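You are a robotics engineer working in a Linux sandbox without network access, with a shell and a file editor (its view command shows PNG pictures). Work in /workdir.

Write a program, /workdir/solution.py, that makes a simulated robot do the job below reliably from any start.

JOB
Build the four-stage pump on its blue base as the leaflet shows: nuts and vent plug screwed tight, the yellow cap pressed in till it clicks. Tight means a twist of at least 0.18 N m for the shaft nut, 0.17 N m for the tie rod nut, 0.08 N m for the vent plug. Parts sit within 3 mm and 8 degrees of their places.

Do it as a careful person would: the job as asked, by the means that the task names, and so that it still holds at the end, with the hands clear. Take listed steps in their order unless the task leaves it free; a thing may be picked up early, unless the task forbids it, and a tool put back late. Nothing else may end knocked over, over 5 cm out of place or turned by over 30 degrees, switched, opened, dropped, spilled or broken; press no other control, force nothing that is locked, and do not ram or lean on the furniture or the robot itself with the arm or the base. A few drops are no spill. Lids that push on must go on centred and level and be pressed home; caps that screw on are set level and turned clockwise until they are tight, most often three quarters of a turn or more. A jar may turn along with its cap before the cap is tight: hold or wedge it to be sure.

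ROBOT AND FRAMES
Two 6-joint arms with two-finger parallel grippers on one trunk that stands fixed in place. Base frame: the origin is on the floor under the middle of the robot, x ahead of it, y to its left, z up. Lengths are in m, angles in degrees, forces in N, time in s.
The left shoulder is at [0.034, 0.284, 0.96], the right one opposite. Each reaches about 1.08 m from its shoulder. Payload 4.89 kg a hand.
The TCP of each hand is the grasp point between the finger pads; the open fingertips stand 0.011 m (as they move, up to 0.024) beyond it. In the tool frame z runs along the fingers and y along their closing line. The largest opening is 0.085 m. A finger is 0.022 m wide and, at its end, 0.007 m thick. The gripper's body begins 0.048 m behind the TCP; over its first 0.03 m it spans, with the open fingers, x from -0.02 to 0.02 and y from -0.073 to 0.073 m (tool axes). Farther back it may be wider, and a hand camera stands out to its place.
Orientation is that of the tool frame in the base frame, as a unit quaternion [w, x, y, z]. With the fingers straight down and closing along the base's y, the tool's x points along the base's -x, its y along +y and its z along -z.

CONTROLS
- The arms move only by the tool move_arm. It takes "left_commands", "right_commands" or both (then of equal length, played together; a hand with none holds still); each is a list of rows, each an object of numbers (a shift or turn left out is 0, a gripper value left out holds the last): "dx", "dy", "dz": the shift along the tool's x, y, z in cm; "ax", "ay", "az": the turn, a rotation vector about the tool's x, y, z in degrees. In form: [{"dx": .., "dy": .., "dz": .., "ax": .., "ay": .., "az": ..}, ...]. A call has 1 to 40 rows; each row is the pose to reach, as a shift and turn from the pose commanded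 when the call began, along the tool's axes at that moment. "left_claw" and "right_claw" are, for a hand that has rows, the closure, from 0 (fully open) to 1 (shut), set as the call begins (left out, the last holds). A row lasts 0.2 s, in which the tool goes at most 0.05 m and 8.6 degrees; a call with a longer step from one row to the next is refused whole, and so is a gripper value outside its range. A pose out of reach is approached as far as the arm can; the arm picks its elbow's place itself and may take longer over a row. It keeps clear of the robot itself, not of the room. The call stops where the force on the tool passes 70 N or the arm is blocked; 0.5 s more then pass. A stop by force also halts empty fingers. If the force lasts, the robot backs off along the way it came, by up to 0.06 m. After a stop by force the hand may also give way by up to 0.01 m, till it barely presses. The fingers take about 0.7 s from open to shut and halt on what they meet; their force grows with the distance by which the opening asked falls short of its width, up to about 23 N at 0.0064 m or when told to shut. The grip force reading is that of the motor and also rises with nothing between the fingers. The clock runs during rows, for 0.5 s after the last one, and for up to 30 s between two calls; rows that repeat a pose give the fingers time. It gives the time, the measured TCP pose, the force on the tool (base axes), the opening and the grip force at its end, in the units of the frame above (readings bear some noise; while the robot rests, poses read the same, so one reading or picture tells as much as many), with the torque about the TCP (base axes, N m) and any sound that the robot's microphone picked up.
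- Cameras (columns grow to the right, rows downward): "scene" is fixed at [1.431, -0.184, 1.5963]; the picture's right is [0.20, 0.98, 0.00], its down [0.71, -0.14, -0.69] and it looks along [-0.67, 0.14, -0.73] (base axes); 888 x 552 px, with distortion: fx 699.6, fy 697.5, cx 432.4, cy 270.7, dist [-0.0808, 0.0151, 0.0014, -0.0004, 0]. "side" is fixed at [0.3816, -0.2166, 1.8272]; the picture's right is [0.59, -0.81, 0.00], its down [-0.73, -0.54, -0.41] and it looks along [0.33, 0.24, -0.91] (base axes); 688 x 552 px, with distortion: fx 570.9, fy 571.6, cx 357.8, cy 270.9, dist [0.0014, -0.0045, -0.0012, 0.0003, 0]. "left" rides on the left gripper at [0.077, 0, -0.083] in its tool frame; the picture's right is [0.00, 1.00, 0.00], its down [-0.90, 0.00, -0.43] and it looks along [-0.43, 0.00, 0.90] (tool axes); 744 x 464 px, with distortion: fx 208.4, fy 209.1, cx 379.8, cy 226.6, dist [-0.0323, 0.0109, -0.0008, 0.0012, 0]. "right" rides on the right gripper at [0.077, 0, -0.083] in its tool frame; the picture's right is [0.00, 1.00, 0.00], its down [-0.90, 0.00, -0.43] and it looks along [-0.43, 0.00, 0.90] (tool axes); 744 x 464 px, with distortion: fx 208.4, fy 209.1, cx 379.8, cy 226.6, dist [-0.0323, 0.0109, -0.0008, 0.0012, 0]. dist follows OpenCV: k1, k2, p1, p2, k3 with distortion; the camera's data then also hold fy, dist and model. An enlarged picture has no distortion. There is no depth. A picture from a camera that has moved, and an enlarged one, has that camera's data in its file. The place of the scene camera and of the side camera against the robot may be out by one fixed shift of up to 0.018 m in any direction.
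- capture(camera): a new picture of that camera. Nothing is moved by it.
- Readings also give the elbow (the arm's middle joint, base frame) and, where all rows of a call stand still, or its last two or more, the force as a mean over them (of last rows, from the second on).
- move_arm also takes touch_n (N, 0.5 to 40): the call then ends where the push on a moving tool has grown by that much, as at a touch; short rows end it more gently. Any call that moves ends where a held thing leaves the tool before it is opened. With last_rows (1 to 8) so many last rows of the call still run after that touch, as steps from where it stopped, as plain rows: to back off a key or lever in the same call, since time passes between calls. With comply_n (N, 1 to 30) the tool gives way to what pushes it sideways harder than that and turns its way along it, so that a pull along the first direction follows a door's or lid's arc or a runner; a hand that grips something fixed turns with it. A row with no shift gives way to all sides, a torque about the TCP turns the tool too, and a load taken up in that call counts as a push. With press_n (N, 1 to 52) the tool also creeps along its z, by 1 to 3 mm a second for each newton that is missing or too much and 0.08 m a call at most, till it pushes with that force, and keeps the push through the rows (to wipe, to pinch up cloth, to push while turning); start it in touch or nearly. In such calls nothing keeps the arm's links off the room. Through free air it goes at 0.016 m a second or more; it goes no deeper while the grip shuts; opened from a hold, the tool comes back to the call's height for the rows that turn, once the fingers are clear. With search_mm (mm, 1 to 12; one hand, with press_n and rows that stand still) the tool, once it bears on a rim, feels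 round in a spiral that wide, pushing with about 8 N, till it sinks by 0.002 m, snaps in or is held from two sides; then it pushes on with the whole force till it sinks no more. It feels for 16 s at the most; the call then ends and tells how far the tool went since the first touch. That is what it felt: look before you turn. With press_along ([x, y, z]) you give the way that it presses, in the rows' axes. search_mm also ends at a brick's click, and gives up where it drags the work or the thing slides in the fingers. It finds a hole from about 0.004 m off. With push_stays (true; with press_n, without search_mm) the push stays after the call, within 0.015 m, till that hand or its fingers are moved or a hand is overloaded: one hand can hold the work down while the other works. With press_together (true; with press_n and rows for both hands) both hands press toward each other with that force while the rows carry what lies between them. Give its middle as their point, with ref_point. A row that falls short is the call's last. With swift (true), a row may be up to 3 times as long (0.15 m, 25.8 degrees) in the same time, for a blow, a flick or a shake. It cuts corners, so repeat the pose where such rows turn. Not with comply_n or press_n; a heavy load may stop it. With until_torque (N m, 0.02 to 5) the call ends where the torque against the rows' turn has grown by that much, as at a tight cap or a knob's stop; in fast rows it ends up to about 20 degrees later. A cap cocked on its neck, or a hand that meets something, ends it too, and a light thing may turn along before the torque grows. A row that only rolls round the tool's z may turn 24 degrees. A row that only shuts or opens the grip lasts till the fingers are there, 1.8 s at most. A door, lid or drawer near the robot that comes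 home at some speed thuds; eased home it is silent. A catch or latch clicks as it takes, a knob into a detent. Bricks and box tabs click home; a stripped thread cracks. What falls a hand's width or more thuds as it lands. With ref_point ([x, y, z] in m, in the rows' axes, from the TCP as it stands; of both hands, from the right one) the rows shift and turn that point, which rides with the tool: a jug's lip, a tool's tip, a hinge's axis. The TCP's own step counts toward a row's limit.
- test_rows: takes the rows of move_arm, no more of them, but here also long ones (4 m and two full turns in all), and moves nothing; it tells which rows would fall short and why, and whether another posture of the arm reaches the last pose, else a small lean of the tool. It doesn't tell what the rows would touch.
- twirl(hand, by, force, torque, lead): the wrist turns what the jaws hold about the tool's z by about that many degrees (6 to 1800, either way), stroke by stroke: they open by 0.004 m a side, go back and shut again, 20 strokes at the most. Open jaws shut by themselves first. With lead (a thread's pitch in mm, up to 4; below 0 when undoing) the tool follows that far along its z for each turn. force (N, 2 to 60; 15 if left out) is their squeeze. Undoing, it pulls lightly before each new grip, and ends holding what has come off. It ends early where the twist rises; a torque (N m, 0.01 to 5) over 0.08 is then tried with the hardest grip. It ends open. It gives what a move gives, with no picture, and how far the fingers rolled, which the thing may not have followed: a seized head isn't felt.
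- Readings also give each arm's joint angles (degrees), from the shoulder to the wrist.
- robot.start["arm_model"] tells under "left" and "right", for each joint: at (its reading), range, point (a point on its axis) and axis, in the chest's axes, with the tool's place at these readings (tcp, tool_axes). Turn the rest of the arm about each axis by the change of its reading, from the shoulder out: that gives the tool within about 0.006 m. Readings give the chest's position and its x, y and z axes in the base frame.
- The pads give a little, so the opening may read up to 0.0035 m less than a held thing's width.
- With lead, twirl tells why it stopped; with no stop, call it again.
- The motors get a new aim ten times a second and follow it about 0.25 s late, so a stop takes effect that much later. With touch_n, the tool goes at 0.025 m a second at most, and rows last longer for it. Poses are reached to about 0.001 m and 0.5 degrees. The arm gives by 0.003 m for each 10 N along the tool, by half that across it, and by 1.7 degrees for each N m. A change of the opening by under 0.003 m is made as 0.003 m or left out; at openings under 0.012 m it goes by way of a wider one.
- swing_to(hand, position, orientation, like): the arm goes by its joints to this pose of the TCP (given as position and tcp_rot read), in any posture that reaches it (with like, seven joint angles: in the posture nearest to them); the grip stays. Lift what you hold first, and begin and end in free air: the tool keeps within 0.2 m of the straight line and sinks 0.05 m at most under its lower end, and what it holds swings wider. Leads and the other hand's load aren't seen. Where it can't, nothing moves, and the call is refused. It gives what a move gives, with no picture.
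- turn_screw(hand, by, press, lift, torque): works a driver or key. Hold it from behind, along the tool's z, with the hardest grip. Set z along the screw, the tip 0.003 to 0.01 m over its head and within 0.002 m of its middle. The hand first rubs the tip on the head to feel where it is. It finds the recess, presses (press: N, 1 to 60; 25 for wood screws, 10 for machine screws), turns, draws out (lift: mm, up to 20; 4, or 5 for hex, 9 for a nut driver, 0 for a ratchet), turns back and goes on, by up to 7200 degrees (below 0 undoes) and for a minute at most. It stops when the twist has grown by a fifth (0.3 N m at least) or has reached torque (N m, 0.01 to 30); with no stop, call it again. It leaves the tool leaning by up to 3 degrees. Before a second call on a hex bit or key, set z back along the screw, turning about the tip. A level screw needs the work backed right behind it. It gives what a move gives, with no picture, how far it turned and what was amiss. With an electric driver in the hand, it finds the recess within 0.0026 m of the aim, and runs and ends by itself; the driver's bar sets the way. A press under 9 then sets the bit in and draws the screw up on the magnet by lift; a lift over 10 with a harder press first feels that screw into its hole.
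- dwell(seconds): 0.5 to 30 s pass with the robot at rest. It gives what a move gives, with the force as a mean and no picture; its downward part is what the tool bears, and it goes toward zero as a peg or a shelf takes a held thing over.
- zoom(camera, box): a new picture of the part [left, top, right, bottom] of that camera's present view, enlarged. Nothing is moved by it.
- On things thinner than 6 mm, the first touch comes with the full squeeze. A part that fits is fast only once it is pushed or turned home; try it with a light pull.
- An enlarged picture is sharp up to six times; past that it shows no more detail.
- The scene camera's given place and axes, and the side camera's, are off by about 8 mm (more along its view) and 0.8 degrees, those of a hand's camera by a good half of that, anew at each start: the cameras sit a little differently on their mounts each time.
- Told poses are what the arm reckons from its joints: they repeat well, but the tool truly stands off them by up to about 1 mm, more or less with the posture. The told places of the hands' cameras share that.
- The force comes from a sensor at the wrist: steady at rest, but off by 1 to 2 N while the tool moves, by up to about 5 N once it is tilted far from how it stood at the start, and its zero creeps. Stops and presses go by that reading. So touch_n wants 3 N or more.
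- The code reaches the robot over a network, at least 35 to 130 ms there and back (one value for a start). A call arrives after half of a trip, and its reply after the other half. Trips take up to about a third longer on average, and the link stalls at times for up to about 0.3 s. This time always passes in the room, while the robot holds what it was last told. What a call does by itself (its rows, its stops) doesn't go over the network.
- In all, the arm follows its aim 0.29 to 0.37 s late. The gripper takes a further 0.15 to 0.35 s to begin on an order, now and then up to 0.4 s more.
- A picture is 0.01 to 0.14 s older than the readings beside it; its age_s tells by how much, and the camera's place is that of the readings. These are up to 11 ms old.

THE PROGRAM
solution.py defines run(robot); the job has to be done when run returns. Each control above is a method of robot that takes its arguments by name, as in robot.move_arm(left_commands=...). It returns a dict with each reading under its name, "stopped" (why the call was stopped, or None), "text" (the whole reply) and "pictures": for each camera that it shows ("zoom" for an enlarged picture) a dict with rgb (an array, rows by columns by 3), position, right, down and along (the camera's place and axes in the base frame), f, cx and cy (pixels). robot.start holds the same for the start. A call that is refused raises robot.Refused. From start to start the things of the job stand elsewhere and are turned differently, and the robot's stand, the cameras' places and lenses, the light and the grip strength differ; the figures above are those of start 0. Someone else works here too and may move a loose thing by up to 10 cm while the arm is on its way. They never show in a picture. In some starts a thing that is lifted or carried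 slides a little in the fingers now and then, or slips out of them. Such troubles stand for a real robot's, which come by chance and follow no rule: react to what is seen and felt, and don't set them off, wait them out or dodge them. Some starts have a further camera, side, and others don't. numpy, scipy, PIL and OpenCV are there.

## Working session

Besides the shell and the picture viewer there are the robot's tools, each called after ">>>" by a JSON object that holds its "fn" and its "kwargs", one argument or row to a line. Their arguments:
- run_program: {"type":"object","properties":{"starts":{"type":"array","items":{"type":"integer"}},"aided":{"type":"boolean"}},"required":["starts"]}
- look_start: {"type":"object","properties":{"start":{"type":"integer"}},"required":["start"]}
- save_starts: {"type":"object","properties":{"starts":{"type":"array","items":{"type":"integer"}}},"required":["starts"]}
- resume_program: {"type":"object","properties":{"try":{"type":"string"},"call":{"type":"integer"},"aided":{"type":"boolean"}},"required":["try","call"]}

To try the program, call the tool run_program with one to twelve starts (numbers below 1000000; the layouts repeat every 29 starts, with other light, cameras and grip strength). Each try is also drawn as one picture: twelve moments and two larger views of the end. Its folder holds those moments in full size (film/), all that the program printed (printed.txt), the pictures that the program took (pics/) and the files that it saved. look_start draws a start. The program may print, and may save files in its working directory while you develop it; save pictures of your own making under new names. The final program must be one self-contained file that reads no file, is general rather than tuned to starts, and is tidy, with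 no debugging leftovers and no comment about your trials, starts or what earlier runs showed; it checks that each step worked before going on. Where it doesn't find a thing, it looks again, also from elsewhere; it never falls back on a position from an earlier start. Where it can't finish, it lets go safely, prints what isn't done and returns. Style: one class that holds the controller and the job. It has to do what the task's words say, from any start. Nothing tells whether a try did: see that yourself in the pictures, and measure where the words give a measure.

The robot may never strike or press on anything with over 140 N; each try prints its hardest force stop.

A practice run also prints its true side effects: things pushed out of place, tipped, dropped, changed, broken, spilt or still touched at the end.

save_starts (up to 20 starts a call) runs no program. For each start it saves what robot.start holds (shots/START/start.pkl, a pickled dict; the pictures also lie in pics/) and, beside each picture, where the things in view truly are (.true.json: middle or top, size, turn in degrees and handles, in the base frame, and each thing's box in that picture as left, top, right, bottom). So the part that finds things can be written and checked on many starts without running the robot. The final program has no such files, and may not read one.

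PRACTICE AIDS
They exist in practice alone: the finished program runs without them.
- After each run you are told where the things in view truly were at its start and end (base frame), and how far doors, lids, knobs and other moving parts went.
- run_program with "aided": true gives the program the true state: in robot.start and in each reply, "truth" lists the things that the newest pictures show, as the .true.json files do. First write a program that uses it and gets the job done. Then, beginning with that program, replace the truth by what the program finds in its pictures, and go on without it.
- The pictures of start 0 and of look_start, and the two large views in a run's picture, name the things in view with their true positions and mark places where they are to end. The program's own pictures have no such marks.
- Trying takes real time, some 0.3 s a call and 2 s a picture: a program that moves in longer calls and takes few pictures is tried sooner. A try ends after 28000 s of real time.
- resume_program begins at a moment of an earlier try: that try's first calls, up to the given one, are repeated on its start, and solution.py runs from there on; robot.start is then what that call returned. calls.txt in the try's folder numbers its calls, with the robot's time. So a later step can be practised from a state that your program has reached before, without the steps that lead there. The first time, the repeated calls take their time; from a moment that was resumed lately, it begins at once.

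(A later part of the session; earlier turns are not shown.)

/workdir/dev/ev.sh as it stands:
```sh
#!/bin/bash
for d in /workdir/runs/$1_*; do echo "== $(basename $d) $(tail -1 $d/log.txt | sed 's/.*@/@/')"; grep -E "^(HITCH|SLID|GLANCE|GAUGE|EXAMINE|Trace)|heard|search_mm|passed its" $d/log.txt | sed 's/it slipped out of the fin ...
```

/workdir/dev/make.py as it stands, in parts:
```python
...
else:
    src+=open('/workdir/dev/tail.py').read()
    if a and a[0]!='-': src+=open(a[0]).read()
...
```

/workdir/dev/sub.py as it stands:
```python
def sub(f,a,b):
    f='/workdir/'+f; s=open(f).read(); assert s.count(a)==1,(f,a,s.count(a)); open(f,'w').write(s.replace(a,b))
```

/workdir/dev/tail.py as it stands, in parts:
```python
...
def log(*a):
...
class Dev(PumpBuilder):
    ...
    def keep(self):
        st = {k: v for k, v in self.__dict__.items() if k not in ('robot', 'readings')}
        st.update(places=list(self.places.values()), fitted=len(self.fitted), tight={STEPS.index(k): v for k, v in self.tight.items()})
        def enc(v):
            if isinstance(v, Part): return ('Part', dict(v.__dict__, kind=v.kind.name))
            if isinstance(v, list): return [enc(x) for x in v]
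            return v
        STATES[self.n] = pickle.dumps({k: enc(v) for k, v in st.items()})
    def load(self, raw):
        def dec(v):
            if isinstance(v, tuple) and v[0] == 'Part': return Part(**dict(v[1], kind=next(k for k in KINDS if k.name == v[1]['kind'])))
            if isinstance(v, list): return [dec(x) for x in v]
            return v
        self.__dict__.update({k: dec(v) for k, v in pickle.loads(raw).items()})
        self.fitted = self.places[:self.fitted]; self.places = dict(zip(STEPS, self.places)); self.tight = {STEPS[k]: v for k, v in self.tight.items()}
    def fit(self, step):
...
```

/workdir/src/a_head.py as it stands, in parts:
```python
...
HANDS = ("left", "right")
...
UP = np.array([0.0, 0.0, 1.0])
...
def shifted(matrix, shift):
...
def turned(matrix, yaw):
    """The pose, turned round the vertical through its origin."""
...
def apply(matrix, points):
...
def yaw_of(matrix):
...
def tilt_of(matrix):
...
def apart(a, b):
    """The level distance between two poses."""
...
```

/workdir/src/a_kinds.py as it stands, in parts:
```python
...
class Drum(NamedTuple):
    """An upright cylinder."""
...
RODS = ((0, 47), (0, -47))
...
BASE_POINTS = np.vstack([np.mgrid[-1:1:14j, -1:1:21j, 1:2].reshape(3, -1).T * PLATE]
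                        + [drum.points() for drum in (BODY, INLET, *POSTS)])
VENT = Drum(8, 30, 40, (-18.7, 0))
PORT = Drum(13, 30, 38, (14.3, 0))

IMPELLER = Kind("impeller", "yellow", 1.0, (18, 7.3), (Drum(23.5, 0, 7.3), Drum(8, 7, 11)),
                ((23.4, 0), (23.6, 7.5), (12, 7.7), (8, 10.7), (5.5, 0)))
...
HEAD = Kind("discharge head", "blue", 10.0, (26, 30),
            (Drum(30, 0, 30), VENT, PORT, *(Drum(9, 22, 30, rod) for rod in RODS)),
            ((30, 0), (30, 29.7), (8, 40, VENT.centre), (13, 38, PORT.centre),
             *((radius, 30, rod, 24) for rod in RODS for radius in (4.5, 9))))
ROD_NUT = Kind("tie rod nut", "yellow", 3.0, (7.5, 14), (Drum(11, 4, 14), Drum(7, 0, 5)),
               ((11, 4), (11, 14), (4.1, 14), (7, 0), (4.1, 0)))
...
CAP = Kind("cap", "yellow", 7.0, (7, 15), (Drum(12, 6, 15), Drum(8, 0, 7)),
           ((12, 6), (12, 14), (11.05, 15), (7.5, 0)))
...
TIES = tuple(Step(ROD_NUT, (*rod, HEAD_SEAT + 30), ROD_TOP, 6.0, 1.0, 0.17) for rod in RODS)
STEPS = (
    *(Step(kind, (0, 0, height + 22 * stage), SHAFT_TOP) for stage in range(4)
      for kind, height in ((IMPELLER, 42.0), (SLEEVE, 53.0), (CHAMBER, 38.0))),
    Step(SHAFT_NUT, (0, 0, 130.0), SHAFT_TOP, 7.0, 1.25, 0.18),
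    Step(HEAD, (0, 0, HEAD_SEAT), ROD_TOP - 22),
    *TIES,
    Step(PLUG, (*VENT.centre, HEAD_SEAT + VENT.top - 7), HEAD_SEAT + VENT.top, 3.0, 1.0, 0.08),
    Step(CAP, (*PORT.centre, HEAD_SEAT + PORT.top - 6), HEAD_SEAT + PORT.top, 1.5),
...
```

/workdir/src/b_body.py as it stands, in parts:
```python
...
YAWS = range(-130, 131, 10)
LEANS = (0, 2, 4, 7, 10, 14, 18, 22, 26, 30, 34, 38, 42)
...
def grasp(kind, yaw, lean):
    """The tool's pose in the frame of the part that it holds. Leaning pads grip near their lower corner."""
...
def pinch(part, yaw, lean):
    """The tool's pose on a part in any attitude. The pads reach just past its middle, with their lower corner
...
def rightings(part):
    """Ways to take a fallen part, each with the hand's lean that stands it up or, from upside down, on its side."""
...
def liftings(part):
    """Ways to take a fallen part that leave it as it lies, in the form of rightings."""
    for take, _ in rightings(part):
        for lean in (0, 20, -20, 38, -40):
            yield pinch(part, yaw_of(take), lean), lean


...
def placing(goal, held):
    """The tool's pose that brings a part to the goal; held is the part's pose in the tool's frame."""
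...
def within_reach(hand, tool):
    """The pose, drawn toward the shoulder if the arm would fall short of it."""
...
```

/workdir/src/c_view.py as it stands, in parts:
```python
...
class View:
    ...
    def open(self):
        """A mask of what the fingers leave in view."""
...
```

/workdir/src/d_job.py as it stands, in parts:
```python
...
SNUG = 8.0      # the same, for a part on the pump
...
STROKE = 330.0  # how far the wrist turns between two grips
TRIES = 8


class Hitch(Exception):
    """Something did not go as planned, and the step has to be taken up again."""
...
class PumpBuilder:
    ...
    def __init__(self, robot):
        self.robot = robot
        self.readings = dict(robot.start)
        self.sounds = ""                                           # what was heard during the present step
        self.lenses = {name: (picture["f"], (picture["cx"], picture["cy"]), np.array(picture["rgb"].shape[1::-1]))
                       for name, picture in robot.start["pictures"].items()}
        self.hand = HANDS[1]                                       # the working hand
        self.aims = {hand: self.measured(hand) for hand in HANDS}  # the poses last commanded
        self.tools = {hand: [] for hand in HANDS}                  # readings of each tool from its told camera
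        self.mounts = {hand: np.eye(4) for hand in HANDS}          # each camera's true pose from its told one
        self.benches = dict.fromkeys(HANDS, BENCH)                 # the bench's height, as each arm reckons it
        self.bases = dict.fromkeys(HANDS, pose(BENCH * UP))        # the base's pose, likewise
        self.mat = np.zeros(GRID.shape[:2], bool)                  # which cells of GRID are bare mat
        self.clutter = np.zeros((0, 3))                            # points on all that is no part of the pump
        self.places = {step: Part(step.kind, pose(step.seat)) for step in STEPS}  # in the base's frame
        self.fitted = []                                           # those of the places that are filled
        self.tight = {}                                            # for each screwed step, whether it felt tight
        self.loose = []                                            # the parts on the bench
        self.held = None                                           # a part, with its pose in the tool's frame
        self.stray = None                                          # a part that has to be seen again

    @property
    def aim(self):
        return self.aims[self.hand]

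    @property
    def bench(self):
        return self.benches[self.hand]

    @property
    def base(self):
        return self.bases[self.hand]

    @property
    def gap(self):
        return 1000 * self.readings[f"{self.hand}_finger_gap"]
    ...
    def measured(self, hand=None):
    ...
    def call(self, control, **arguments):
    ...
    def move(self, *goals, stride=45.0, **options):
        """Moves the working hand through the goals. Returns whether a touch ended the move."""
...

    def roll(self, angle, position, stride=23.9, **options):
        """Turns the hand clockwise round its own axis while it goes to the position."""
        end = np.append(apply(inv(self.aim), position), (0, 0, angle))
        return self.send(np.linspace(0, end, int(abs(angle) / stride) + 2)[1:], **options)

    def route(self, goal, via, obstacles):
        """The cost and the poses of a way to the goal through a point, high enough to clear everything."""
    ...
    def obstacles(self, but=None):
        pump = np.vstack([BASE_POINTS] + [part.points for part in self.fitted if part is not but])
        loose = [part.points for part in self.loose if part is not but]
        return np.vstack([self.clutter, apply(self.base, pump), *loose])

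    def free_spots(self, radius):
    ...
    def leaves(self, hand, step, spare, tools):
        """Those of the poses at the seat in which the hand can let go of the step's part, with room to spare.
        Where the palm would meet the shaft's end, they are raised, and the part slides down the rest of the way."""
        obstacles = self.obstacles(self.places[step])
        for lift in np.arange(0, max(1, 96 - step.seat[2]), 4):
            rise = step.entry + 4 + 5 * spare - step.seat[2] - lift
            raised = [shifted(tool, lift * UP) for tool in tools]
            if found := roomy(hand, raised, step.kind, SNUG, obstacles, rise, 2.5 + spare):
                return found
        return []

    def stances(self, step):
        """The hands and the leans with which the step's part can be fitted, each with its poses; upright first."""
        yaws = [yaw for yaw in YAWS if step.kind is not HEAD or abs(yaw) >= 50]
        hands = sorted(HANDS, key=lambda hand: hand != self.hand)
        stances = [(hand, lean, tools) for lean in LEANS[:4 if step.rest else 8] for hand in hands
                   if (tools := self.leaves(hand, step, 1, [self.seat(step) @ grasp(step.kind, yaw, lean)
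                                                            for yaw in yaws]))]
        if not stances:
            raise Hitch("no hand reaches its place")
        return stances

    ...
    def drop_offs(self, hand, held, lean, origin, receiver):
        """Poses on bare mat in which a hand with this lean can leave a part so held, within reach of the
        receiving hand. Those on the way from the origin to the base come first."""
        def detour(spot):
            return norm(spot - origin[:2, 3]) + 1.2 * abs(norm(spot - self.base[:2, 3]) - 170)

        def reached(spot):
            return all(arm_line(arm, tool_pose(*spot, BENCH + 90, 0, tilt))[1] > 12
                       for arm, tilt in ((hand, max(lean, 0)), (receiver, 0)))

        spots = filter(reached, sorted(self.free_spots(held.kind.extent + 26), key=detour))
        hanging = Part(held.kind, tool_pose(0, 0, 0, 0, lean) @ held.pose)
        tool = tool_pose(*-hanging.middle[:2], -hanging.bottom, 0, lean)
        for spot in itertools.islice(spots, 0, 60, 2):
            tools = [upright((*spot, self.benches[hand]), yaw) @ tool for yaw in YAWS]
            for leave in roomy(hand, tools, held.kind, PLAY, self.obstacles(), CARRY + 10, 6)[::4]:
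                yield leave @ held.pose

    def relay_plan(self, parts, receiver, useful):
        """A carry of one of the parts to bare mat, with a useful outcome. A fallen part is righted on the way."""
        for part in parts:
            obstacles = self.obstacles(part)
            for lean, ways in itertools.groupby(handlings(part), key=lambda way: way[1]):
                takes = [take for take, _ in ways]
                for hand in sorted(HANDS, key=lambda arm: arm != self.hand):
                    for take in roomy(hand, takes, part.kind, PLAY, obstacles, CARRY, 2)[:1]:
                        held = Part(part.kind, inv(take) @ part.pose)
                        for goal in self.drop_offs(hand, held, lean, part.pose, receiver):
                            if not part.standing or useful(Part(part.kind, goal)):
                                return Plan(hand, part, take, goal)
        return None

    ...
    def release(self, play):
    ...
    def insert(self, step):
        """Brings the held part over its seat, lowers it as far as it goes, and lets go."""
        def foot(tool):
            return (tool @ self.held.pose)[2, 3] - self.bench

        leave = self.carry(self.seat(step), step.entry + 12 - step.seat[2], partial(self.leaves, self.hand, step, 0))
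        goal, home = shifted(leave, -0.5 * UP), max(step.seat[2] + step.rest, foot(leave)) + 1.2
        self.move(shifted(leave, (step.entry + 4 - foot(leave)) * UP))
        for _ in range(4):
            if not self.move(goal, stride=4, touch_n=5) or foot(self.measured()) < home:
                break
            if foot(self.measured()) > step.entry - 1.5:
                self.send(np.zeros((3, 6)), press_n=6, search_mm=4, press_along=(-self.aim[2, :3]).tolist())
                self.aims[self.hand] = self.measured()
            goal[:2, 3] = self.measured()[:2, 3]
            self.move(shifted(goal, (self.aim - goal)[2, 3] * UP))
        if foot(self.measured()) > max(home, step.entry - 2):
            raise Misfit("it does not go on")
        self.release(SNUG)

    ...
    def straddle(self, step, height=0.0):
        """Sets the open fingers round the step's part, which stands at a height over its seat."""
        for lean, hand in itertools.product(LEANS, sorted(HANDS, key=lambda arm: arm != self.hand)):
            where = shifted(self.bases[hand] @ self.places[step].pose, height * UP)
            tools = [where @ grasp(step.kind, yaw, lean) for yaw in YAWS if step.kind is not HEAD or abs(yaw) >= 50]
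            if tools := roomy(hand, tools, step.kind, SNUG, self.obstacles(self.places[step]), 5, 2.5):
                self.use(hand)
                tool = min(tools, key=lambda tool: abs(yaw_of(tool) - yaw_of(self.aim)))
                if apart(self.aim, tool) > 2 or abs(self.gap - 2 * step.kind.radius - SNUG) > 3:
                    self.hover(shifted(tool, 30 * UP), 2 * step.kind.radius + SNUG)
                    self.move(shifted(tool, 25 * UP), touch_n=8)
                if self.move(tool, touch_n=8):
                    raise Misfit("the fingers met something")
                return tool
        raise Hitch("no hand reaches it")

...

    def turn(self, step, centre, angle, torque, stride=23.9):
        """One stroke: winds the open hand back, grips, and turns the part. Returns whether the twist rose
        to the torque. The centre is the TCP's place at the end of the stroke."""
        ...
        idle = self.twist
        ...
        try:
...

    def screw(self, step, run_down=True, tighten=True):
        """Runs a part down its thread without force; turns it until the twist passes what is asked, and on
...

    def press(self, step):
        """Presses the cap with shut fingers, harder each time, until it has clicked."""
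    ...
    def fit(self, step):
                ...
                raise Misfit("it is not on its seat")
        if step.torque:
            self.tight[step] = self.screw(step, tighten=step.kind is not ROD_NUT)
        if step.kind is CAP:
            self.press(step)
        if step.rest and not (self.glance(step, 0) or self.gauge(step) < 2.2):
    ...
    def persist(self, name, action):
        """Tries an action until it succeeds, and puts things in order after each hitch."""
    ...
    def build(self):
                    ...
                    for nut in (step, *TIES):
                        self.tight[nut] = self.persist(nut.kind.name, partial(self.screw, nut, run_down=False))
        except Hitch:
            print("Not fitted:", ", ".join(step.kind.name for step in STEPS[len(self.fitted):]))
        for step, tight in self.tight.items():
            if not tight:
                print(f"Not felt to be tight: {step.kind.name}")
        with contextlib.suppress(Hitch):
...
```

View /tmp/m.png

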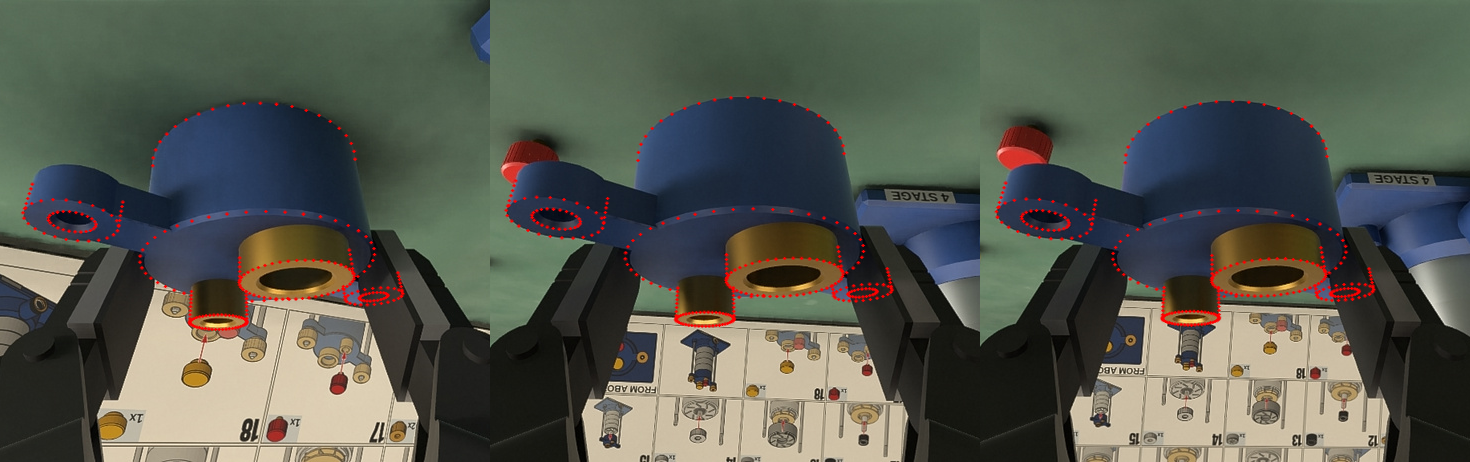

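```bash
cd /workdir/dev && python3 - <<'EOF'
from sub import sub
J='src/d_job.py'
sub('src/a_kinds.py','''PORT = Drum(13, 30, 38, (14.3, 0))
''','''PORT = Drum(13, 30, 38, (14.3, 0))
LUG_POINTS = np.vstack([Drum(12, 22, 30, rod).points() for rod in RODS])
''')
sub(J,'''        pump = np.vstack([BASE_POINTS] + [part.points for part in self.fitted if part is not but])
        loose = [part.points for part in self.loose if part is not but]
        return np.vstack([self.clutter, apply(self.base, pump), *loose])
''','''        """Points on all that stands on the bench, but for what the fingers may touch of one part."""
        def points(part):
            if part is not but:
                return part.points
            return apply(part.pose, LUG_POINTS) if part.kind is HEAD else np.zeros((0, 3))

        pump = [points(part) for part in self.places.values() if part is but or part in self.fitted]
        return np.vstack([self.clutter, apply(self.base, np.vstack([BASE_POINTS, *pump])), *map(points, self.loose)])
''')
sub(J,'''        yaws = [yaw for yaw in YAWS if step.kind is not HEAD or abs(yaw) >= 50]
        hands = sorted(HANDS, key=lambda hand: hand != self.hand)
        stances = [(hand, lean, tools) for lean in LEANS[:4 if step.rest else 8] for hand in hands
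                   if (tools := self.leaves(hand, step, 1, [self.seat(step) @ grasp(step.kind, yaw, lean)
                                                            for yaw in yaws]))]
''','''        stances = []
        for lean, hand in itertools.product(LEANS[:4 if step.rest else 8], self.hands):
            if tools := self.leaves(hand, step, 1, [self.seat(step) @ grasp(step.kind, yaw, lean) for yaw in YAWS]):
                stances.append((hand, lean, tools))
''')
sub(J,'for hand in sorted(HANDS, key=lambda arm: arm != self.hand):','for hand in self.hands:')
sub(J,'itertools.product(LEANS, sorted(HANDS, key=lambda arm: arm != self.hand))','itertools.product(LEANS, self.hands)')
sub(J,' for yaw in YAWS if step.kind is not HEAD or abs(yaw) >= 50]',' for yaw in YAWS]')
sub(J,'''    @property
    def aim(self):''','''    @property
    def hands(self):
        """Both hands, the working one first."""
        return sorted(HANDS, key=lambda hand: hand != self.hand)

    @property
    def aim(self):''')
sub(J,'step.entry + 12 - step.seat[2]','step.entry + 18 - step.seat[2]')
sub(J,'(step.entry + 4 - foot(leave))','(step.entry + 8 - foot(leave))')
sub(J,'rise = step.entry + 4 + 5 * spare','rise = step.entry + 6 + 4 * spare')
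s=open('/workdir/'+J).read();i=s.index('    def screw(');j=s.index('    def press(')
s=s[:i]+'''    def run_down(self, step, centre):
        """Screws a part down to its seat without force, slowly at the last."""
        strokes = int(360 * step.rest / step.pitch / STROKE)
        for stride in [FAST] * strokes + [SLOW]:
            if self.turn(step, centre, STROKE, min(0.12, step.torque), stride):
                break

    def tighten(self, step, centre):
        """Turns a part until the twist passes what is asked, turns it on for a margin, and feels the twist again."""
        felt = False
        for _ in range(7):
            before, felt = felt, self.turn(step, centre, STROKE, step.torque + 0.02, SLOW)
            if before and felt:
                self.tight.add(step)
                break
            if felt:
                self.turn(step, centre, 240, 1.75 * step.torque, SLOW)

    def screw(self, step, *stages):
        """Sets the hand's axis on the part's middle, goes through the stages, and unwinds the wrist."""
        tool, middle = self.straddle(step, 1.0), apply(self.seat(step), step.kind.waist * UP)
        centre, wrist = middle + tool[:3, 2] * (1 - apply(inv(tool), middle)[2]), self.wrist
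        try:
            for stage in stages:
                stage(step, centre)
        finally:
            self.roll(self.wrist - wrist, centre + UP)

'''+s[j:]
open('/workdir/'+J,'w').write(s)
sub(J,'def turn(self, step, centre, angle, torque, stride=23.9):','def turn(self, step, centre, angle, torque, stride):')
sub(J,'position, stride=23.9,','position, stride=FAST,')
sub(J,'TRIES = 8\n','FAST = 23.9     # how far it turns in one row\nSLOW = 9.0      # the same, where a thread may come tight\nTRIES = 8       # how often a step is taken up\n')
sub(J,'''        if step.torque:
            self.tight[step] = self.screw(step, tighten=step.kind is not ROD_NUT)
        if step.kind is CAP:
''','''        if step in TIES:
            self.screw(step, self.run_down)
        elif step.torque:
            self.screw(step, self.run_down, self.tighten)
        elif step.kind is CAP:
''')
sub(J,'self.tight[nut] = self.persist(nut.kind.name, partial(self.screw, nut, run_down=False))','self.persist(nut.kind.name, partial(self.screw, nut, self.tighten))')
sub(J,'''        for step, tight in self.tight.items():
            if not tight:
''','''        for step in STEPS[:len(self.fitted)]:
            if step.torque and step not in self.tight:
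''')
sub(J,'self.tight = {}                                            # for each screwed step, whether it felt tight','self.tight = set()                                         # the steps whose part was felt to be tight')
sub('src/a_kinds.py','HEAD_SEAT + VENT.top - 7)','HEAD_SEAT + VENT.top - 6.4)')
sub('src/b_body.py','''    for take, _ in rightings(part):
        for lean in (0, 20, -20, 38, -40):
            yield pinch(part, yaw_of(take), lean), lean
''','''    flat = abs(tilt_of(part.pose) - 90) > 50
    yaws = range(0, 360, 15) if flat else {round(yaw_of(take)) for take, _ in rightings(part)}
    for lean, yaw in itertools.product((0, 10, -10, 20, -20, 30, -30, 40, -40), yaws):
        yield pinch(part, yaw, lean), lean
''')
sub('dev/tail.py','tight={STEPS.index(k): v for k, v in self.tight.items()}','tight={STEPS.index(k) for k in self.tight}')
sub('dev/tail.py','{STEPS[k]: v for k, v in self.tight.items()}','{STEPS[k] for k in self.tight}')
EOF
cat > x4.py <<'EOF'
class Job(Dev):
    """forced drops near and over the pump"""
    LAST=12; P=0.6; dropped=()
    def insert(self,step):
        rng=np.random.default_rng(int(abs(self.mounts['left'][0,3])*1e4)+len(self.fitted)+SEED)
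        if len(self.fitted) not in self.dropped and rng.random()<self.P:
            self.dropped=(*self.dropped,len(self.fitted))
            seat=self.seat(step); L=self.leaves(self.hand,step,0,[placing(turned(seat,y),self.held.pose) for y in range(0,360,360 if step.kind is HEAD else 10)])[0]
            goal=within_reach(self.hand,shifted(L,((seat-L@self.held.pose)[2,3]+step.entry+18-step.seat[2])*UP))
            poses=self.route(goal,(self.aim+goal)[:2,3]/2,self.obstacles())[1]; d=rng.uniform(0,90)
            i=next(i for i,p in enumerate(poses) if apart(p,goal)<=d); a,b=poses[max(i-1,0)],poses[i]
            f=(apart(a,goal)-d)/max(apart(a,b),1e-6); P=shifted(a,(b-a)[:3,3]*min(max(f,0),1))
            self.move(*poses[:i],P); log('DROP',step.kind.name,'call',self.n,(inv(self.base)@self.measured()@self.held.pose)[:3,3].round())
            self.release(SNUG); self.call('dwell',seconds=1.0); raise Hitch('forced drop')
        super().insert(step)
    def fit(self,step):
        if len(self.fitted)>=self.LAST: raise SystemError('end')
        super().fit(step)
SEED=0
EOF
sed -i 's/(HITCH|SLID/(DROP|HITCH|SLID/' ev.sh; cd .. && python3 dev/make.py dev/x4.py && cd dev && python3 mock.py 015_start18 | tail -7
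```

```text
chamber left [49.96  0.  ] lift 0 room 10.6  relay right [ 977.83 -328.84] lean 2 -> [820.   -52.   739.56] 0.4
shaft nut left [49.96  0.  ] lift 0 room 13.0  0.2
discharge head left [-130.34    0.  ] lift 0 room 13.0  relay right [994.85   8.21] lean 30 -> [772.   -36.   739.56] 0.4
tie rod nut left [-0.04  0.  ] lift 0 room 11.0  0.1
tie rod nut left [-0.04  4.  ] lift 0 room 11.0  0.1
vent plug left [-0.04  7.  ] lift 0 room 14.2  0.1
cap left [-0.04  4.  ] lift 0 room 11.4  relay right [ 953.84 -221.61] lean 2 -> [820.   -52.   739.56] 0.2
```

>>> {"fn": "run_program", "kwargs": {
  "starts": [0,1,2,4,8,5,18,3],
  "aided": true
}}

```text
start 0: the program ran to its end; ended at 2614 s after 1055 calls; force stops 0; side effects: ms impeller0 on the floor; ms chamber3 was dropped, not set down; ms impeller2 was dropped, not set down; ms impeller1 was dropped, not set down; ms impeller0 was dropped, not set down; picture: runs/016_start0/film.png
truly, at the start (base frame, m): stage impeller middle [0.661, -0.101, 0.745], turned -108.0 degrees; stage sleeve middle [0.908, 0.159, 0.745], turned -70.0 degrees; stage chamber middle [0.798, -0.182, 0.752], turned 69.0 degrees; stage impeller middle [1.017, 0.356, 0.745], turned 145.0 degrees; stage sleeve middle [0.654, 0.332, 0.745], turned 100.0 degrees; stage chamber middle [0.787, -0.491, 0.752], turned 110.0 degrees; stage impeller middle [0.833, 0.173, 0.745], turned 55.0 degrees; stage sleeve middle [0.654, 0.002, 0.745], turned -180.0 degrees; stage chamber middle [0.936, 0.081, 0.752], turned 22.0 degrees; stage impeller middle [0.795, 0.344, 0.745], turned 91.0 degrees; stage sleeve middle [0.978, -0.003, 0.745], turned 28.0 degrees; stage chamber middle [0.73, -0.308, 0.752], turned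 79.0 degrees; discharge head middle [0.89, -0.264, 0.76], turned -90.0 degrees; shaft nut middle [0.813, 0.08, 0.747], turned -132.0 degrees; tie rod nut middle [0.971, -0.147, 0.747], turned -135.0 degrees; tie rod nut middle [0.696, 0.062, 0.747], turned -53.0 degrees
truly, at the end (base frame, m): stage impeller middle [-2.738, 2.327, 0.024], turned 144.0 degrees; stage sleeve middle [0.835, -0.05, 0.82], turned 1.0 degrees; stage chamber middle [0.835, -0.05, 0.79], turned 109.0 degrees; stage impeller middle [0.835, -0.05, 0.831], turned 71.0 degrees; stage sleeve middle [0.835, -0.05, 0.842], turned 51.0 degrees; stage chamber middle [0.836, -0.05, 0.812], turned 150.0 degrees; stage impeller middle [0.835, -0.05, 0.809], turned 150.0 degrees; stage sleeve middle [0.835, -0.05, 0.798], turned 136.0 degrees; stage chamber middle [0.835, -0.051, 0.834], turned -39.0 degrees; stage impeller middle [0.835, -0.05, 0.787], turned 41.0 degrees; stage sleeve middle [0.978, -0.003, 0.745], turned 28.0 degrees; stage chamber middle [0.801, -0.143, 0.759], turned 98.0 degrees; discharge head middle [0.89, -0.264, 0.76], turned -90.0 degrees; shaft nut middle [0.814, 0.082, 0.747], turned -139.0 degrees; tie rod nut middle [0.971, -0.147, 0.747], turned -135.0 degrees; tie rod nut middle [0.696, 0.062, 0.747], turned -53.0 degrees
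impeller: forced drop
sleeve: forced drop
impeller: forced drop
sleeve: forced drop
chamber: forced drop
impeller: forced drop
impeller: it is no longer where it was
impeller: forced drop
impeller: none is to be seen
impeller: none is to be seen
impeller: none is to be seen
impeller: none is to be seen
impeller: none is to be seen
impeller: none is to be seen
impeller: none is to be seen
Not fitted: impeller, sleeve, chamber, shaft nut, discharge head, tie rod nut, tie rod nut, vent plug, cap
fitted 9 calls 1055 t 2614.0 cpu 384

start 1: the program ran to its end; ended at 955 s after 426 calls; force stops 0; side effects: none; picture: runs/016_start1/film.png
truly, at the start (base frame, m): stage impeller middle [0.772, 0.135, 0.745], turned 12.0 degrees; stage sleeve middle [0.933, 0.223, 0.745], turned 126.0 degrees; stage chamber middle [0.663, -0.278, 0.752], turned -83.0 degrees; stage impeller middle [0.928, 0.293, 0.745], turned -63.0 degrees; stage sleeve middle [0.93, 0.119, 0.745], turned 16.0 degrees; stage chamber middle [0.924, -0.458, 0.752], turned -37.0 degrees; stage impeller middle [0.727, -0.002, 0.745], turned 97.0 degrees; stage sleeve middle [1.047, 0.293, 0.745], turned 91.0 degrees; stage chamber middle [0.782, -0.14, 0.752], turned -33.0 degrees; stage impeller middle [0.657, 0.077, 0.745], turned -60.0 degrees; stage sleeve middle [0.642, 0.263, 0.745], turned 56.0 degrees; stage chamber middle [0.685, -0.175, 0.752], turned -103.0 degrees; discharge head middle [0.93, -0.265, 0.76], turned 1.0 degrees; shaft nut middle [0.974, 0.391, 0.747], turned 98.0 degrees; tie rod nut middle [0.956, 0.077, 0.747], turned -67.0 degrees; tie rod nut middle [0.906, -0.177, 0.747], turned -32.0 degrees
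truly, at the end (base frame, m): stage impeller middle [0.772, 0.135, 0.745], turned 12.0 degrees; stage sleeve middle [0.835, 0.0, 0.798], turned 73.0 degrees; stage chamber middle [0.987, 0.05, 0.752], turned -156.0 degrees; stage impeller middle [0.928, 0.293, 0.745], turned -63.0 degrees; stage sleeve middle [0.93, 0.119, 0.745], turned 16.0 degrees; stage chamber middle [0.902, 0.05, 0.759], turned -85.0 degrees; stage impeller middle [0.726, 0.001, 0.745], turned 94.0 degrees; stage sleeve middle [1.047, 0.293, 0.745], turned 91.0 degrees; stage chamber middle [0.835, 0.0, 0.885], turned 145.0 degrees; stage impeller middle [0.835, -0.001, 0.787], turned -15.0 degrees; stage sleeve middle [0.642, 0.263, 0.745], turned 56.0 degrees; stage chamber middle [0.83, -0.003, 0.858], turned -88.0 degrees; discharge head middle [0.93, -0.265, 0.76], turned 1.0 degrees; shaft nut middle [0.974, 0.391, 0.747], turned 98.0 degrees; tie rod nut middle [0.956, 0.077, 0.747], turned -67.0 degrees; tie rod nut middle [0.906, -0.177, 0.747], turned -32.0 degrees
chamber: forced drop
chamber: it is not on its seat
chamber: the fingers did not close on it
chamber: it is not on its seat
chamber: something is in the way
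chamber: something is in the way
chamber: something is in the way
chamber: it is caught over its seat
Not fitted: chamber, impeller, sleeve, chamber, impeller, sleeve, chamber, impeller, sleeve, chamber, shaft nut, discharge head, tie rod nut, tie rod nut, vent plug, cap
fitted 2 calls 426 t 954.5 cpu 172

start 2: the program ran to its end; ended at 519 s after 217 calls; force stops 2, the hardest at 132 N; side effects: none; picture: runs/016_start2/film.png
truly, at the start (base frame, m): stage impeller middle [0.868, 0.432, 0.745], turned -22.0 degrees; stage sleeve middle [0.911, 0.104, 0.745], turned -53.0 degrees; stage chamber middle [0.946, -0.095, 0.752], turned 4.0 degrees; stage impeller middle [0.724, 0.242, 0.745], turned 78.0 degrees; stage sleeve middle [0.672, 0.117, 0.745], turned -127.0 degrees; stage chamber middle [0.721, -0.144, 0.752], turned -174.0 degrees; stage impeller middle [0.724, 0.049, 0.745], turned 160.0 degrees; stage sleeve middle [0.657, 0.348, 0.745], turned 95.0 degrees; stage chamber middle [1.011, -0.306, 0.752], turned 1.0 degrees; stage impeller middle [0.91, 0.229, 0.745], turned -7.0 degrees; stage sleeve middle [0.736, 0.351, 0.745], turned -128.0 degrees; stage chamber middle [0.807, -0.037, 0.752], turned 152.0 degrees; discharge head middle [0.822, -0.166, 0.76], turned 75.0 degrees; shaft nut middle [0.958, 0.316, 0.747], turned -177.0 degrees; tie rod nut middle [0.928, 0.011, 0.747], turned -91.0 degrees; tie rod nut middle [0.8, 0.261, 0.747], turned 12.0 degrees
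truly, at the end (base frame, m): stage impeller middle [0.879, 0.356, 0.745], turned -17.0 degrees; stage sleeve middle [0.835, 0.1, 0.798], turned 77.0 degrees; stage chamber middle [0.946, -0.095, 0.752], turned 4.0 degrees; stage impeller middle [0.724, 0.242, 0.745], turned 78.0 degrees; stage sleeve middle [0.618, 0.095, 0.749], turned -179.0 degrees; stage chamber middle [0.837, 0.102, 0.792], turned -137.0 degrees; stage impeller middle [0.835, 0.1, 0.787], turned -158.0 degrees; stage sleeve middle [0.657, 0.348, 0.745], turned 95.0 degrees; stage chamber middle [1.011, -0.306, 0.752], turned 1.0 degrees; stage impeller middle [0.872, 0.15, 0.757], turned -31.0 degrees; stage sleeve middle [0.736, 0.351, 0.745], turned -128.0 degrees; stage chamber middle [0.807, -0.037, 0.752], turned 152.0 degrees; discharge head middle [0.822, -0.166, 0.76], turned 75.0 degrees; shaft nut middle [0.958, 0.316, 0.747], turned -177.0 degrees; tie rod nut middle [0.928, 0.011, 0.747], turned -91.0 degrees; tie rod nut middle [0.8, 0.261, 0.747], turned 12.0 degrees
impeller: the fingers did not close on it
impeller: forced drop
sleeve: forced drop
sleeve: stopped in row 7 (left hand): the force on the tool passed its limit at 132 N (the readings are from after the stop); the commanded pose is now the measured one
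sleeve: stopped in row 27 (left hand): the force on the tool passed its limit at 124 N (the readings are from after the stop); the commanded pose is now the measured one
chamber: forced drop
chamber: no hand reaches it
chamber: no hand reaches it
chamber: no hand reaches it
chamber: no hand reaches it
chamber: no hand reaches it
chamber: no hand reaches it
chamber: no hand reaches it
Not fitted: chamber, impeller, sleeve, chamber, impeller, sleeve, chamber, impeller, sleeve, chamber, shaft nut, discharge head, tie rod nut, tie rod nut, vent plug, cap
fitted 2 calls 217 t 519.4 cpu 87

start 4: the program ran to its end; ended at 782 s after 340 calls; force stops 0; side effects: none; picture: runs/016_start4/film.png
truly, at the start (base frame, m): stage impeller middle [0.788, 0.337, 0.745], turned 126.0 degrees; stage sleeve middle [0.75, 0.535, 0.745], turned 144.0 degrees; stage chamber middle [0.692, 0.031, 0.752], turned -46.0 degrees; stage impeller middle [0.682, 0.32, 0.745], turned -178.0 degrees; stage sleeve middle [0.742, 0.405, 0.745], turned 129.0 degrees; stage chamber middle [0.704, -0.346, 0.752], turned 49.0 degrees; stage impeller middle [0.724, 0.212, 0.745], turned 79.0 degrees; stage sleeve middle [0.679, 0.134, 0.745], turned 145.0 degrees; stage chamber middle [0.809, -0.09, 0.752], turned -112.0 degrees; stage impeller middle [0.886, 0.34, 0.745], turned 30.0 degrees; stage sleeve middle [0.636, 0.428, 0.745], turned 4.0 degrees; stage chamber middle [0.908, -0.237, 0.752], turned -120.0 degrees; discharge head middle [0.652, -0.155, 0.76], turned -94.0 degrees; shaft nut middle [0.678, 0.382, 0.747], turned 160.0 degrees; tie rod nut middle [0.652, 0.234, 0.747], turned -86.0 degrees; tie rod nut middle [0.89, 0.224, 0.747], turned 156.0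 degrees
truly, at the end (base frame, m): stage impeller middle [0.835, 0.099, 0.83], turned 176.0 degrees; stage sleeve middle [0.835, 0.1, 0.841], turned -165.0 degrees; stage chamber middle [0.835, 0.1, 0.812], turned -6.0 degrees; stage impeller middle [0.835, 0.1, 0.852], turned -93.0 degrees; stage sleeve middle [0.813, 0.151, 0.757], turned 62.0 degrees; stage chamber middle [0.836, 0.1, 0.834], turned 109.0 degrees; stage impeller middle [0.835, 0.1, 0.808], turned 145.0 degrees; stage sleeve middle [0.835, 0.1, 0.863], turned -6.0 degrees; stage chamber middle [0.835, 0.1, 0.79], turned -69.0 degrees; stage impeller middle [0.835, 0.1, 0.787], turned -3.0 degrees; stage sleeve middle [0.835, 0.099, 0.819], turned -35.0 degrees; stage chamber middle [0.835, 0.1, 0.856], turned -60.0 degrees; discharge head middle [0.652, -0.155, 0.76], turned -94.0 degrees; shaft nut middle [0.678, 0.382, 0.747], turned 160.0 degrees; tie rod nut middle [0.652, 0.234, 0.747], turned -86.0 degrees; tie rod nut middle [0.89, 0.224, 0.747], turned 156.0 degrees
impeller: forced drop
sleeve: forced drop
impeller: forced drop
sleeve: forced drop
impeller: no hand can bring it to its place
impeller: forced drop
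Traceback (most recent call last):
  File "solution.py", line 1554, in run
    d.build()
    ~~~~~~~^^
  File "solution.py", line 1468, in build
    self.persist(step.kind.name, partial(self.fit, step))
    ~~~~~~~~~~~~^^^^^^^^^^^^^^^^^^^^^^^^^^^^^^^^^^^^^^^^^
  File "solution.py", line 1457, in persist
    return action()
  File "solution.py", line 1578, in fit
    if len(self.fitted)>=self.LAST: raise SystemError('end')
                                    ^^^^^^^^^^^^^^^^^^^^^^^^
SystemError: end
fitted 12 calls 340 t 781.3 cpu 90

start 8: the program ran to its end; ended at 1116 s after 477 calls; force stops 0; side effects: none; picture: runs/016_start8/film.png
truly, at the start (base frame, m): stage impeller middle [0.681, 0.16, 0.745], turned -139.0 degrees; stage sleeve middle [0.782, 0.358, 0.745], turned -132.0 degrees; stage chamber middle [0.952, -0.005, 0.752], turned -52.0 degrees; stage impeller middle [0.67, 0.363, 0.745], turned 88.0 degrees; stage sleeve middle [0.796, 0.319, 0.745], turned 42.0 degrees; stage chamber middle [0.746, -0.384, 0.752], turned 176.0 degrees; stage impeller middle [0.811, 0.199, 0.745], turned 160.0 degrees; stage sleeve middle [0.692, 0.065, 0.745], turned 94.0 degrees; stage chamber middle [0.691, -0.03, 0.752], turned -66.0 degrees; stage impeller middle [0.943, 0.407, 0.745], turned -119.0 degrees; stage sleeve middle [0.894, 0.479, 0.745], turned -135.0 degrees; stage chamber middle [0.785, -0.224, 0.752], turned 11.0 degrees; discharge head middle [0.923, -0.365, 0.76], turned 52.0 degrees; shaft nut middle [0.757, 0.266, 0.747], turned 67.0 degrees; tie rod nut middle [0.93, -0.122, 0.747], turned 4.0 degrees; tie rod nut middle [0.92, 0.08, 0.747], turned -110.0 degrees
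truly, at the end (base frame, m): stage impeller middle [0.681, 0.16, 0.745], turned -139.0 degrees; stage sleeve middle [0.782, 0.358, 0.745], turned -132.0 degrees; stage chamber middle [0.9, 0.204, 0.77], turned 89.0 degrees; stage impeller middle [0.835, 0.05, 0.787], turned 125.0 degrees; stage sleeve middle [0.796, 0.319, 0.745], turned 42.0 degrees; stage chamber middle [0.836, 0.043, 0.858], turned -176.0 degrees; stage impeller middle [0.835, 0.05, 0.809], turned 121.0 degrees; stage sleeve middle [0.835, 0.049, 0.82], turned 56.0 degrees; stage chamber middle [0.774, -0.044, 0.758], turned 11.0 degrees; stage impeller middle [0.943, 0.407, 0.745], turned -119.0 degrees; stage sleeve middle [0.835, 0.05, 0.798], turned -125.0 degrees; stage chamber middle [0.835, 0.05, 0.79], turned 58.0 degrees; discharge head middle [0.923, -0.365, 0.76], turned 52.0 degrees; shaft nut middle [0.824, 0.279, 0.747], turned 63.0 degrees; tie rod nut middle [0.93, -0.122, 0.747], turned 4.0 degrees; tie rod nut middle [0.92, 0.08, 0.747], turned -110.0 degrees
sleeve: forced drop
chamber: forced drop
chamber: forced drop
chamber: it is not on its seat
chamber: the fingers did not close on it
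chamber: something is in the way
chamber: something is in the way
chamber: something is in the way
chamber: it is no longer where it was
chamber: no hand can bring it to its place
Not fitted: chamber, impeller, sleeve, chamber, impeller, sleeve, chamber, shaft nut, discharge head, tie rod nut, tie rod nut, vent plug, cap
fitted 5 calls 477 t 1116.0 cpu 186

start 5: the program ran to its end; ended at 565 s after 232 calls; force stops 0; side effects: none; picture: runs/016_start5/film.png
truly, at the start (base frame, m): stage impeller middle [1.101, 0.366, 0.745], turned 122.0 degrees; stage sleeve middle [0.82, 0.211, 0.745], turned -155.0 degrees; stage chamber middle [0.675, 0.107, 0.752], turned 76.0 degrees; stage impeller middle [0.891, 0.394, 0.745], turned 174.0 degrees; stage sleeve middle [0.942, -0.06, 0.745], turned -133.0 degrees; stage chamber middle [0.695, -0.418, 0.752], turned -17.0 degrees; stage impeller middle [0.806, 0.376, 0.745], turned -71.0 degrees; stage sleeve middle [0.878, 0.291, 0.745], turned 27.0 degrees; stage chamber middle [0.692, -0.134, 0.752], turned -163.0 degrees; stage impeller middle [0.798, 0.306, 0.745], turned 88.0 degrees; stage sleeve middle [0.685, 0.401, 0.745], turned 64.0 degrees; stage chamber middle [0.975, -0.336, 0.752], turned -110.0 degrees; discharge head middle [0.852, -0.167, 0.76], turned 6.0 degrees; shaft nut middle [0.77, 0.228, 0.747], turned -129.0 degrees; tie rod nut middle [0.744, 0.357, 0.747], turned -15.0 degrees; tie rod nut middle [0.776, -0.063, 0.747], turned 167.0 degrees
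truly, at the end (base frame, m): 
sleeve: forced drop
chamber: forced drop
impeller: forced drop
impeller: it is no longer where it was
impeller: it is no longer where it was
impeller: it is no longer where it was
impeller: it is no longer where it was
impeller: it is no longer where it was
impeller: it is no longer where it was
impeller: it is no longer where it was
Not fitted: impeller, sleeve, chamber, impeller, sleeve, chamber, impeller, sleeve, chamber, shaft nut, discharge head, tie rod nut, tie rod nut, vent plug, cap
fitted 3 calls 232 t 564.9 cpu 101

start 18: the program ran to its end; ended at 1991 s after 787 calls; force stops 0; side effects: none; picture: runs/016_start18/film.png
truly, at the start (base frame, m): stage impeller middle [0.717, 0.479, 0.745], turned -53.0 degrees; stage sleeve middle [0.996, 0.521, 0.745], turned -51.0 degrees; stage chamber middle [0.978, -0.328, 0.752], turned 19.0 degrees; stage impeller middle [1.12, 0.408, 0.745], turned 87.0 degrees; stage sleeve middle [0.814, 0.31, 0.745], turned 162.0 degrees; stage chamber middle [0.736, 0.045, 0.752], turned 12.0 degrees; stage impeller middle [0.907, 0.246, 0.745], turned 90.0 degrees; stage sleeve middle [0.874, 0.494, 0.745], turned 33.0 degrees; stage chamber middle [0.845, -0.346, 0.752], turned -169.0 degrees; stage impeller middle [0.789, 0.233, 0.745], turned 140.0 degrees; stage sleeve middle [0.785, 0.404, 0.745], turned -152.0 degrees; stage chamber middle [0.825, -0.052, 0.752], turned -109.0 degrees; discharge head middle [0.995, 0.01, 0.76], turned 83.0 degrees; shaft nut middle [0.839, 0.392, 0.747], turned -171.0 degrees; tie rod nut middle [0.771, 0.113, 0.747], turned -178.0 degrees; tie rod nut middle [0.767, 0.363, 0.747], turned -13.0 degrees
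truly, at the end (base frame, m): 
impeller: it slipped out of the fingers
sleeve: forced drop
sleeve: forced drop
chamber: forced drop
impeller: forced drop
impeller: none is to be seen
impeller: none is to be seen
impeller: none is to be seen
impeller: no hand can bring it to its place
impeller: none is to be seen
impeller: none is to be seen
impeller: none is to be seen
Not fitted: impeller, sleeve, chamber, shaft nut, discharge head, tie rod nut, tie rod nut, vent plug, cap
fitted 9 calls 787 t 1991.3 cpu 266

start 3: the program ran to its end; ended at 1511 s after 737 calls; force stops 0; side effects: ms sleeve1 on the floor; picture: runs/016_start3/film.png
truly, at the start (base frame, m): stage impeller middle [0.961, 0.412, 0.745], turned 71.0 degrees; stage sleeve middle [0.854, 0.236, 0.745], turned 92.0 degrees; stage chamber middle [0.762, -0.189, 0.752], turned 165.0 degrees; stage impeller middle [0.775, 0.176, 0.745], turned -26.0 degrees; stage sleeve middle [0.708, 0.033, 0.745], turned 170.0 degrees; stage chamber middle [0.656, -0.231, 0.752], turned 47.0 degrees; stage impeller middle [0.699, 0.132, 0.745], turned 106.0 degrees; stage sleeve middle [0.655, 0.261, 0.745], turned 28.0 degrees; stage chamber middle [0.689, -0.102, 0.752], turned -5.0 degrees; stage impeller middle [0.964, 0.225, 0.745], turned 177.0 degrees; stage sleeve middle [0.745, 0.241, 0.745], turned -30.0 degrees; stage chamber middle [0.946, -0.016, 0.752], turned -161.0 degrees; discharge head middle [0.922, -0.145, 0.76], turned 24.0 degrees; shaft nut middle [0.781, 0.451, 0.747], turned -124.0 degrees; tie rod nut middle [0.633, 0.105, 0.747], turned 141.0 degrees; tie rod nut middle [0.64, 0.053, 0.747], turned -51.0 degrees
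truly, at the end (base frame, m): stage impeller middle [0.835, 0.05, 0.787], turned 33.0 degrees; stage sleeve middle [0.854, 0.236, 0.745], turned 92.0 degrees; stage chamber middle [0.835, 0.05, 0.848], turned 136.0 degrees; stage impeller middle [0.835, 0.05, 0.808], turned -71.0 degrees; stage sleeve middle [-0.834, -0.898, 0.009], turned -155.0 degrees; stage chamber middle [0.837, 0.05, 0.824], turned 13.0 degrees; stage impeller middle [0.778, 0.089, 0.754], turned 64.0 degrees; stage sleeve middle [0.822, 0.064, 0.819], turned 87.0 degrees; stage chamber middle [0.834, 0.05, 0.79], turned -45.0 degrees; stage impeller middle [0.964, 0.225, 0.745], turned 177.0 degrees; stage sleeve middle [0.745, 0.241, 0.745], turned -30.0 degrees; stage chamber middle [0.994, 0.063, 0.752], turned -164.0 degrees; discharge head middle [0.922, -0.145, 0.76], turned 24.0 degrees; shaft nut middle [0.781, 0.451, 0.747], turned -124.0 degrees; tie rod nut middle [0.633, 0.105, 0.747], turned 141.0 degrees; tie rod nut middle [0.64, 0.053, 0.747], turned -51.0 degrees
impeller: forced drop
sleeve: forced drop
impeller: forced drop
sleeve: forced drop
chamber: it is not on its seat
chamber: it is caught over its seat
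chamber: it is caught over its seat
chamber: it is caught over its seat
chamber: it is caught over its seat
chamber: it is caught over its seat
chamber: it is caught over its seat
chamber: it is caught over its seat
Not fitted: chamber, impeller, sleeve, chamber, impeller, sleeve, chamber, shaft nut, discharge head, tie rod nut, tie rod nut, vent plug, cap
fitted 5 calls 737 t 1510.9 cpu 182
```

```bash
cd /workdir; sed -i 's/| cut -c1-170/| grep -v "forced drop" | tr -s " " | sed -E "s\/([0-9])\\.[0-9]*([] ])\/\\1\\2\/g" | cut -c1-130/' dev/ev.sh; e(){ grep -E "^(DROP|HITCH|SLID|GAUGE|EXAMINE)" runs/016_start$1/log.txt | grep -v "forced drop" | tr -s ' ' | sed -E 's/([0-9]{2})\.[0-9]*/\1/g; s/ call / /; s/EXAMINE/EX/' | cut -c1-100; }; echo S2; e 2 | head -22; grep -B2 "passed its" runs/016_start2/log.txt | grep -v ^HITCH | cut -c1-150; echo S1; e 1 | head -12; echo S5; e 5 | tail -7; grep -A9 "^STEP 0" runs/016_start2/log.txt | head -10 | cut -c1-120
```

```text
S2
HITCH 0 impeller 66 Hitch the fingers did not close on it 
DROP impeller 73 [ 31 52 197] 
EX impeller 85 [886 148 749] 0 True [881 149 752] tilt 0 score 0.84 level 13 
DROP sleeve 110 [-10 1. 173] 
GAUGE sleeve 117 inf 
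EX sleeve 127 [1003 35 749] 0 False 
EX sleeve 137 [1072 266 749] 0 False 
EX sleeve 149 [618 95 749] 0 True [618 89 747] tilt 90 score 0.98 level 0.0 
HITCH 1 sleeve 151 Misfit stopped in row 7 (left hand): the force on the tool passed its limit at 13
HITCH 1 sleeve 158 Misfit stopped in row 27 (left hand): the force on the tool passed its limit at 1
DROP chamber 185 [ -1. -1. 198] 
GAUGE chamber 192 2.13 
HITCH 2 chamber 192 Hitch no hand reaches it 
GAUGE chamber 196 2.17 
HITCH 2 chamber 196 Hitch no hand reaches it 
GAUGE chamber 200 2.4 
HITCH 2 chamber 200 Hitch no hand reaches it 
GAUGE chamber 204 2.49 
HITCH 2 chamber 204 Hitch no hand reaches it 
GAUGE chamber 208 2.34 
HITCH 2 chamber 208 Hitch no hand reaches it 
GAUGE chamber 212 2.77 
PLAN left sleeve [911.23 103.62 740.     0.     0.     0.  ] 0.99 take [-90.   0.] goal [835.27  99.14 792.57   0.     0.    -0.13] 
  150 t374.6 pick l 26  [866.1, 102.6, 924.9, -61.1, 0.2] F[-0.1, -0.8, 0.7] T0.01 gap 85.3 @352
  151 t376.8 pick l 7  [908.5, 105.2, 848.7, -89.7, 0.2] F[-0.3, 0.4, 1.1] T0.0 gap 85.3 stops so far: 1, the hardest at 132 N stopped in row 7 (left 
--
STEP 1 sleeve at call 157 
PLAN left sleeve [911.23 103.62 740.     0.     0.     0.  ] 0.99 take [-90.   0.] goal [835.25  99.18 792.57   0.     0.    -0.11] 
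  158 t395.8 pick l 27  [910.0, 107.9, 838.3, -88.9, 0.9] F[7.1, -3.8, 1.9] T0.3 gap 84.8 stops so far: 2, the hardest at 132 N stopped in row 27 (lef
S1
DROP chamber 93 [ -7. -8. 198] 
GAUGE chamber 100 inf 
EX chamber 110 [1104 -348 749] 0 False 
EX chamber 116 [886 23 749] 0 True [880 27 771] tilt 91 score 0.55 level 1.6 
GAUGE chamber 142 inf 
HITCH 2 chamber 142 Misfit it is not on its seat 
GAUGE chamber 152 inf 
EX chamber 162 [890 -10 749] 0 False 
EX chamber 168 [1120 -355 749] 0 False 
EX chamber 174 [899 -27 749] 0 False 
EX chamber 180 [941 -13 749] 0 False 
EX chamber 186 [946 25 749] 0 False 
S5
HITCH 3 impeller 192 Hitch it is no longer where it was 
EX impeller 202 [802 306 749] 0 True [797 305 739] tilt 0 score 0.54 level 0.0 
HITCH 3 impeller 205 Hitch it is no longer where it was 
EX impeller 215 [802 306 749] 0 True [797 305 739] tilt 0 score 0.55 level 0.0 
HITCH 3 impeller 218 Hitch it is no longer where it was 
EX impeller 228 [803 308 749] 0 True [797 305 739] tilt 0 score 0.54 level 0.0 
HITCH 3 impeller 231 Hitch it is no longer where it was 
STEP 0 impeller at call 59 
PLAN left impeller [867.74 430.99 740.     0.     0.     0.  ] 0.98 take [-0.  0.] goal [835.27  99.14 781.57   0.     0
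  60 t173.7 pick l 20  [867.7, 430.7, 812.8, -0.0, 0.0] F[-0.3, -0.2, 0.7] T0.01 gap 85.3 @169
  61 t175.2 pick l 1 claw=0.28 [867.6, 430.6, 812.6, -0.0, 0.0] F[-0.6, -0.3, 0.7] T0.01 gap 61.1 @170
  62 pick zoom @171
  63 t176.4 pick l 1  [868.6, 431.1, 806.5, -0.0, 0.0] F[-0.1, -0.2, 0.5] T0.01 gap 61.1 @172
  64 t178.9 pick l 1 touch_n=8 [867.9, 431.7, 761.8, -0.0, 0.0] F[-0.1, -0.1, 0.6] T0.0 gap 61.1 @173
  65 t180.6 close_on l 1 claw=1.0 [867.7, 431.7, 763.6, -0.0, 0.0] F[-0.7, -0.7, 3.9] T0.01 gap 0.0 @174
  66 t182.2 close_on l 1 claw=0.28 [867.8, 431.3, 761.5, -0.0, 0.0] F[0.1, -0.4, 0.5] T0.01 gap 61.1 @175
HITCH 0 impeller call 66 Hitch the fingers did not close on it 
```

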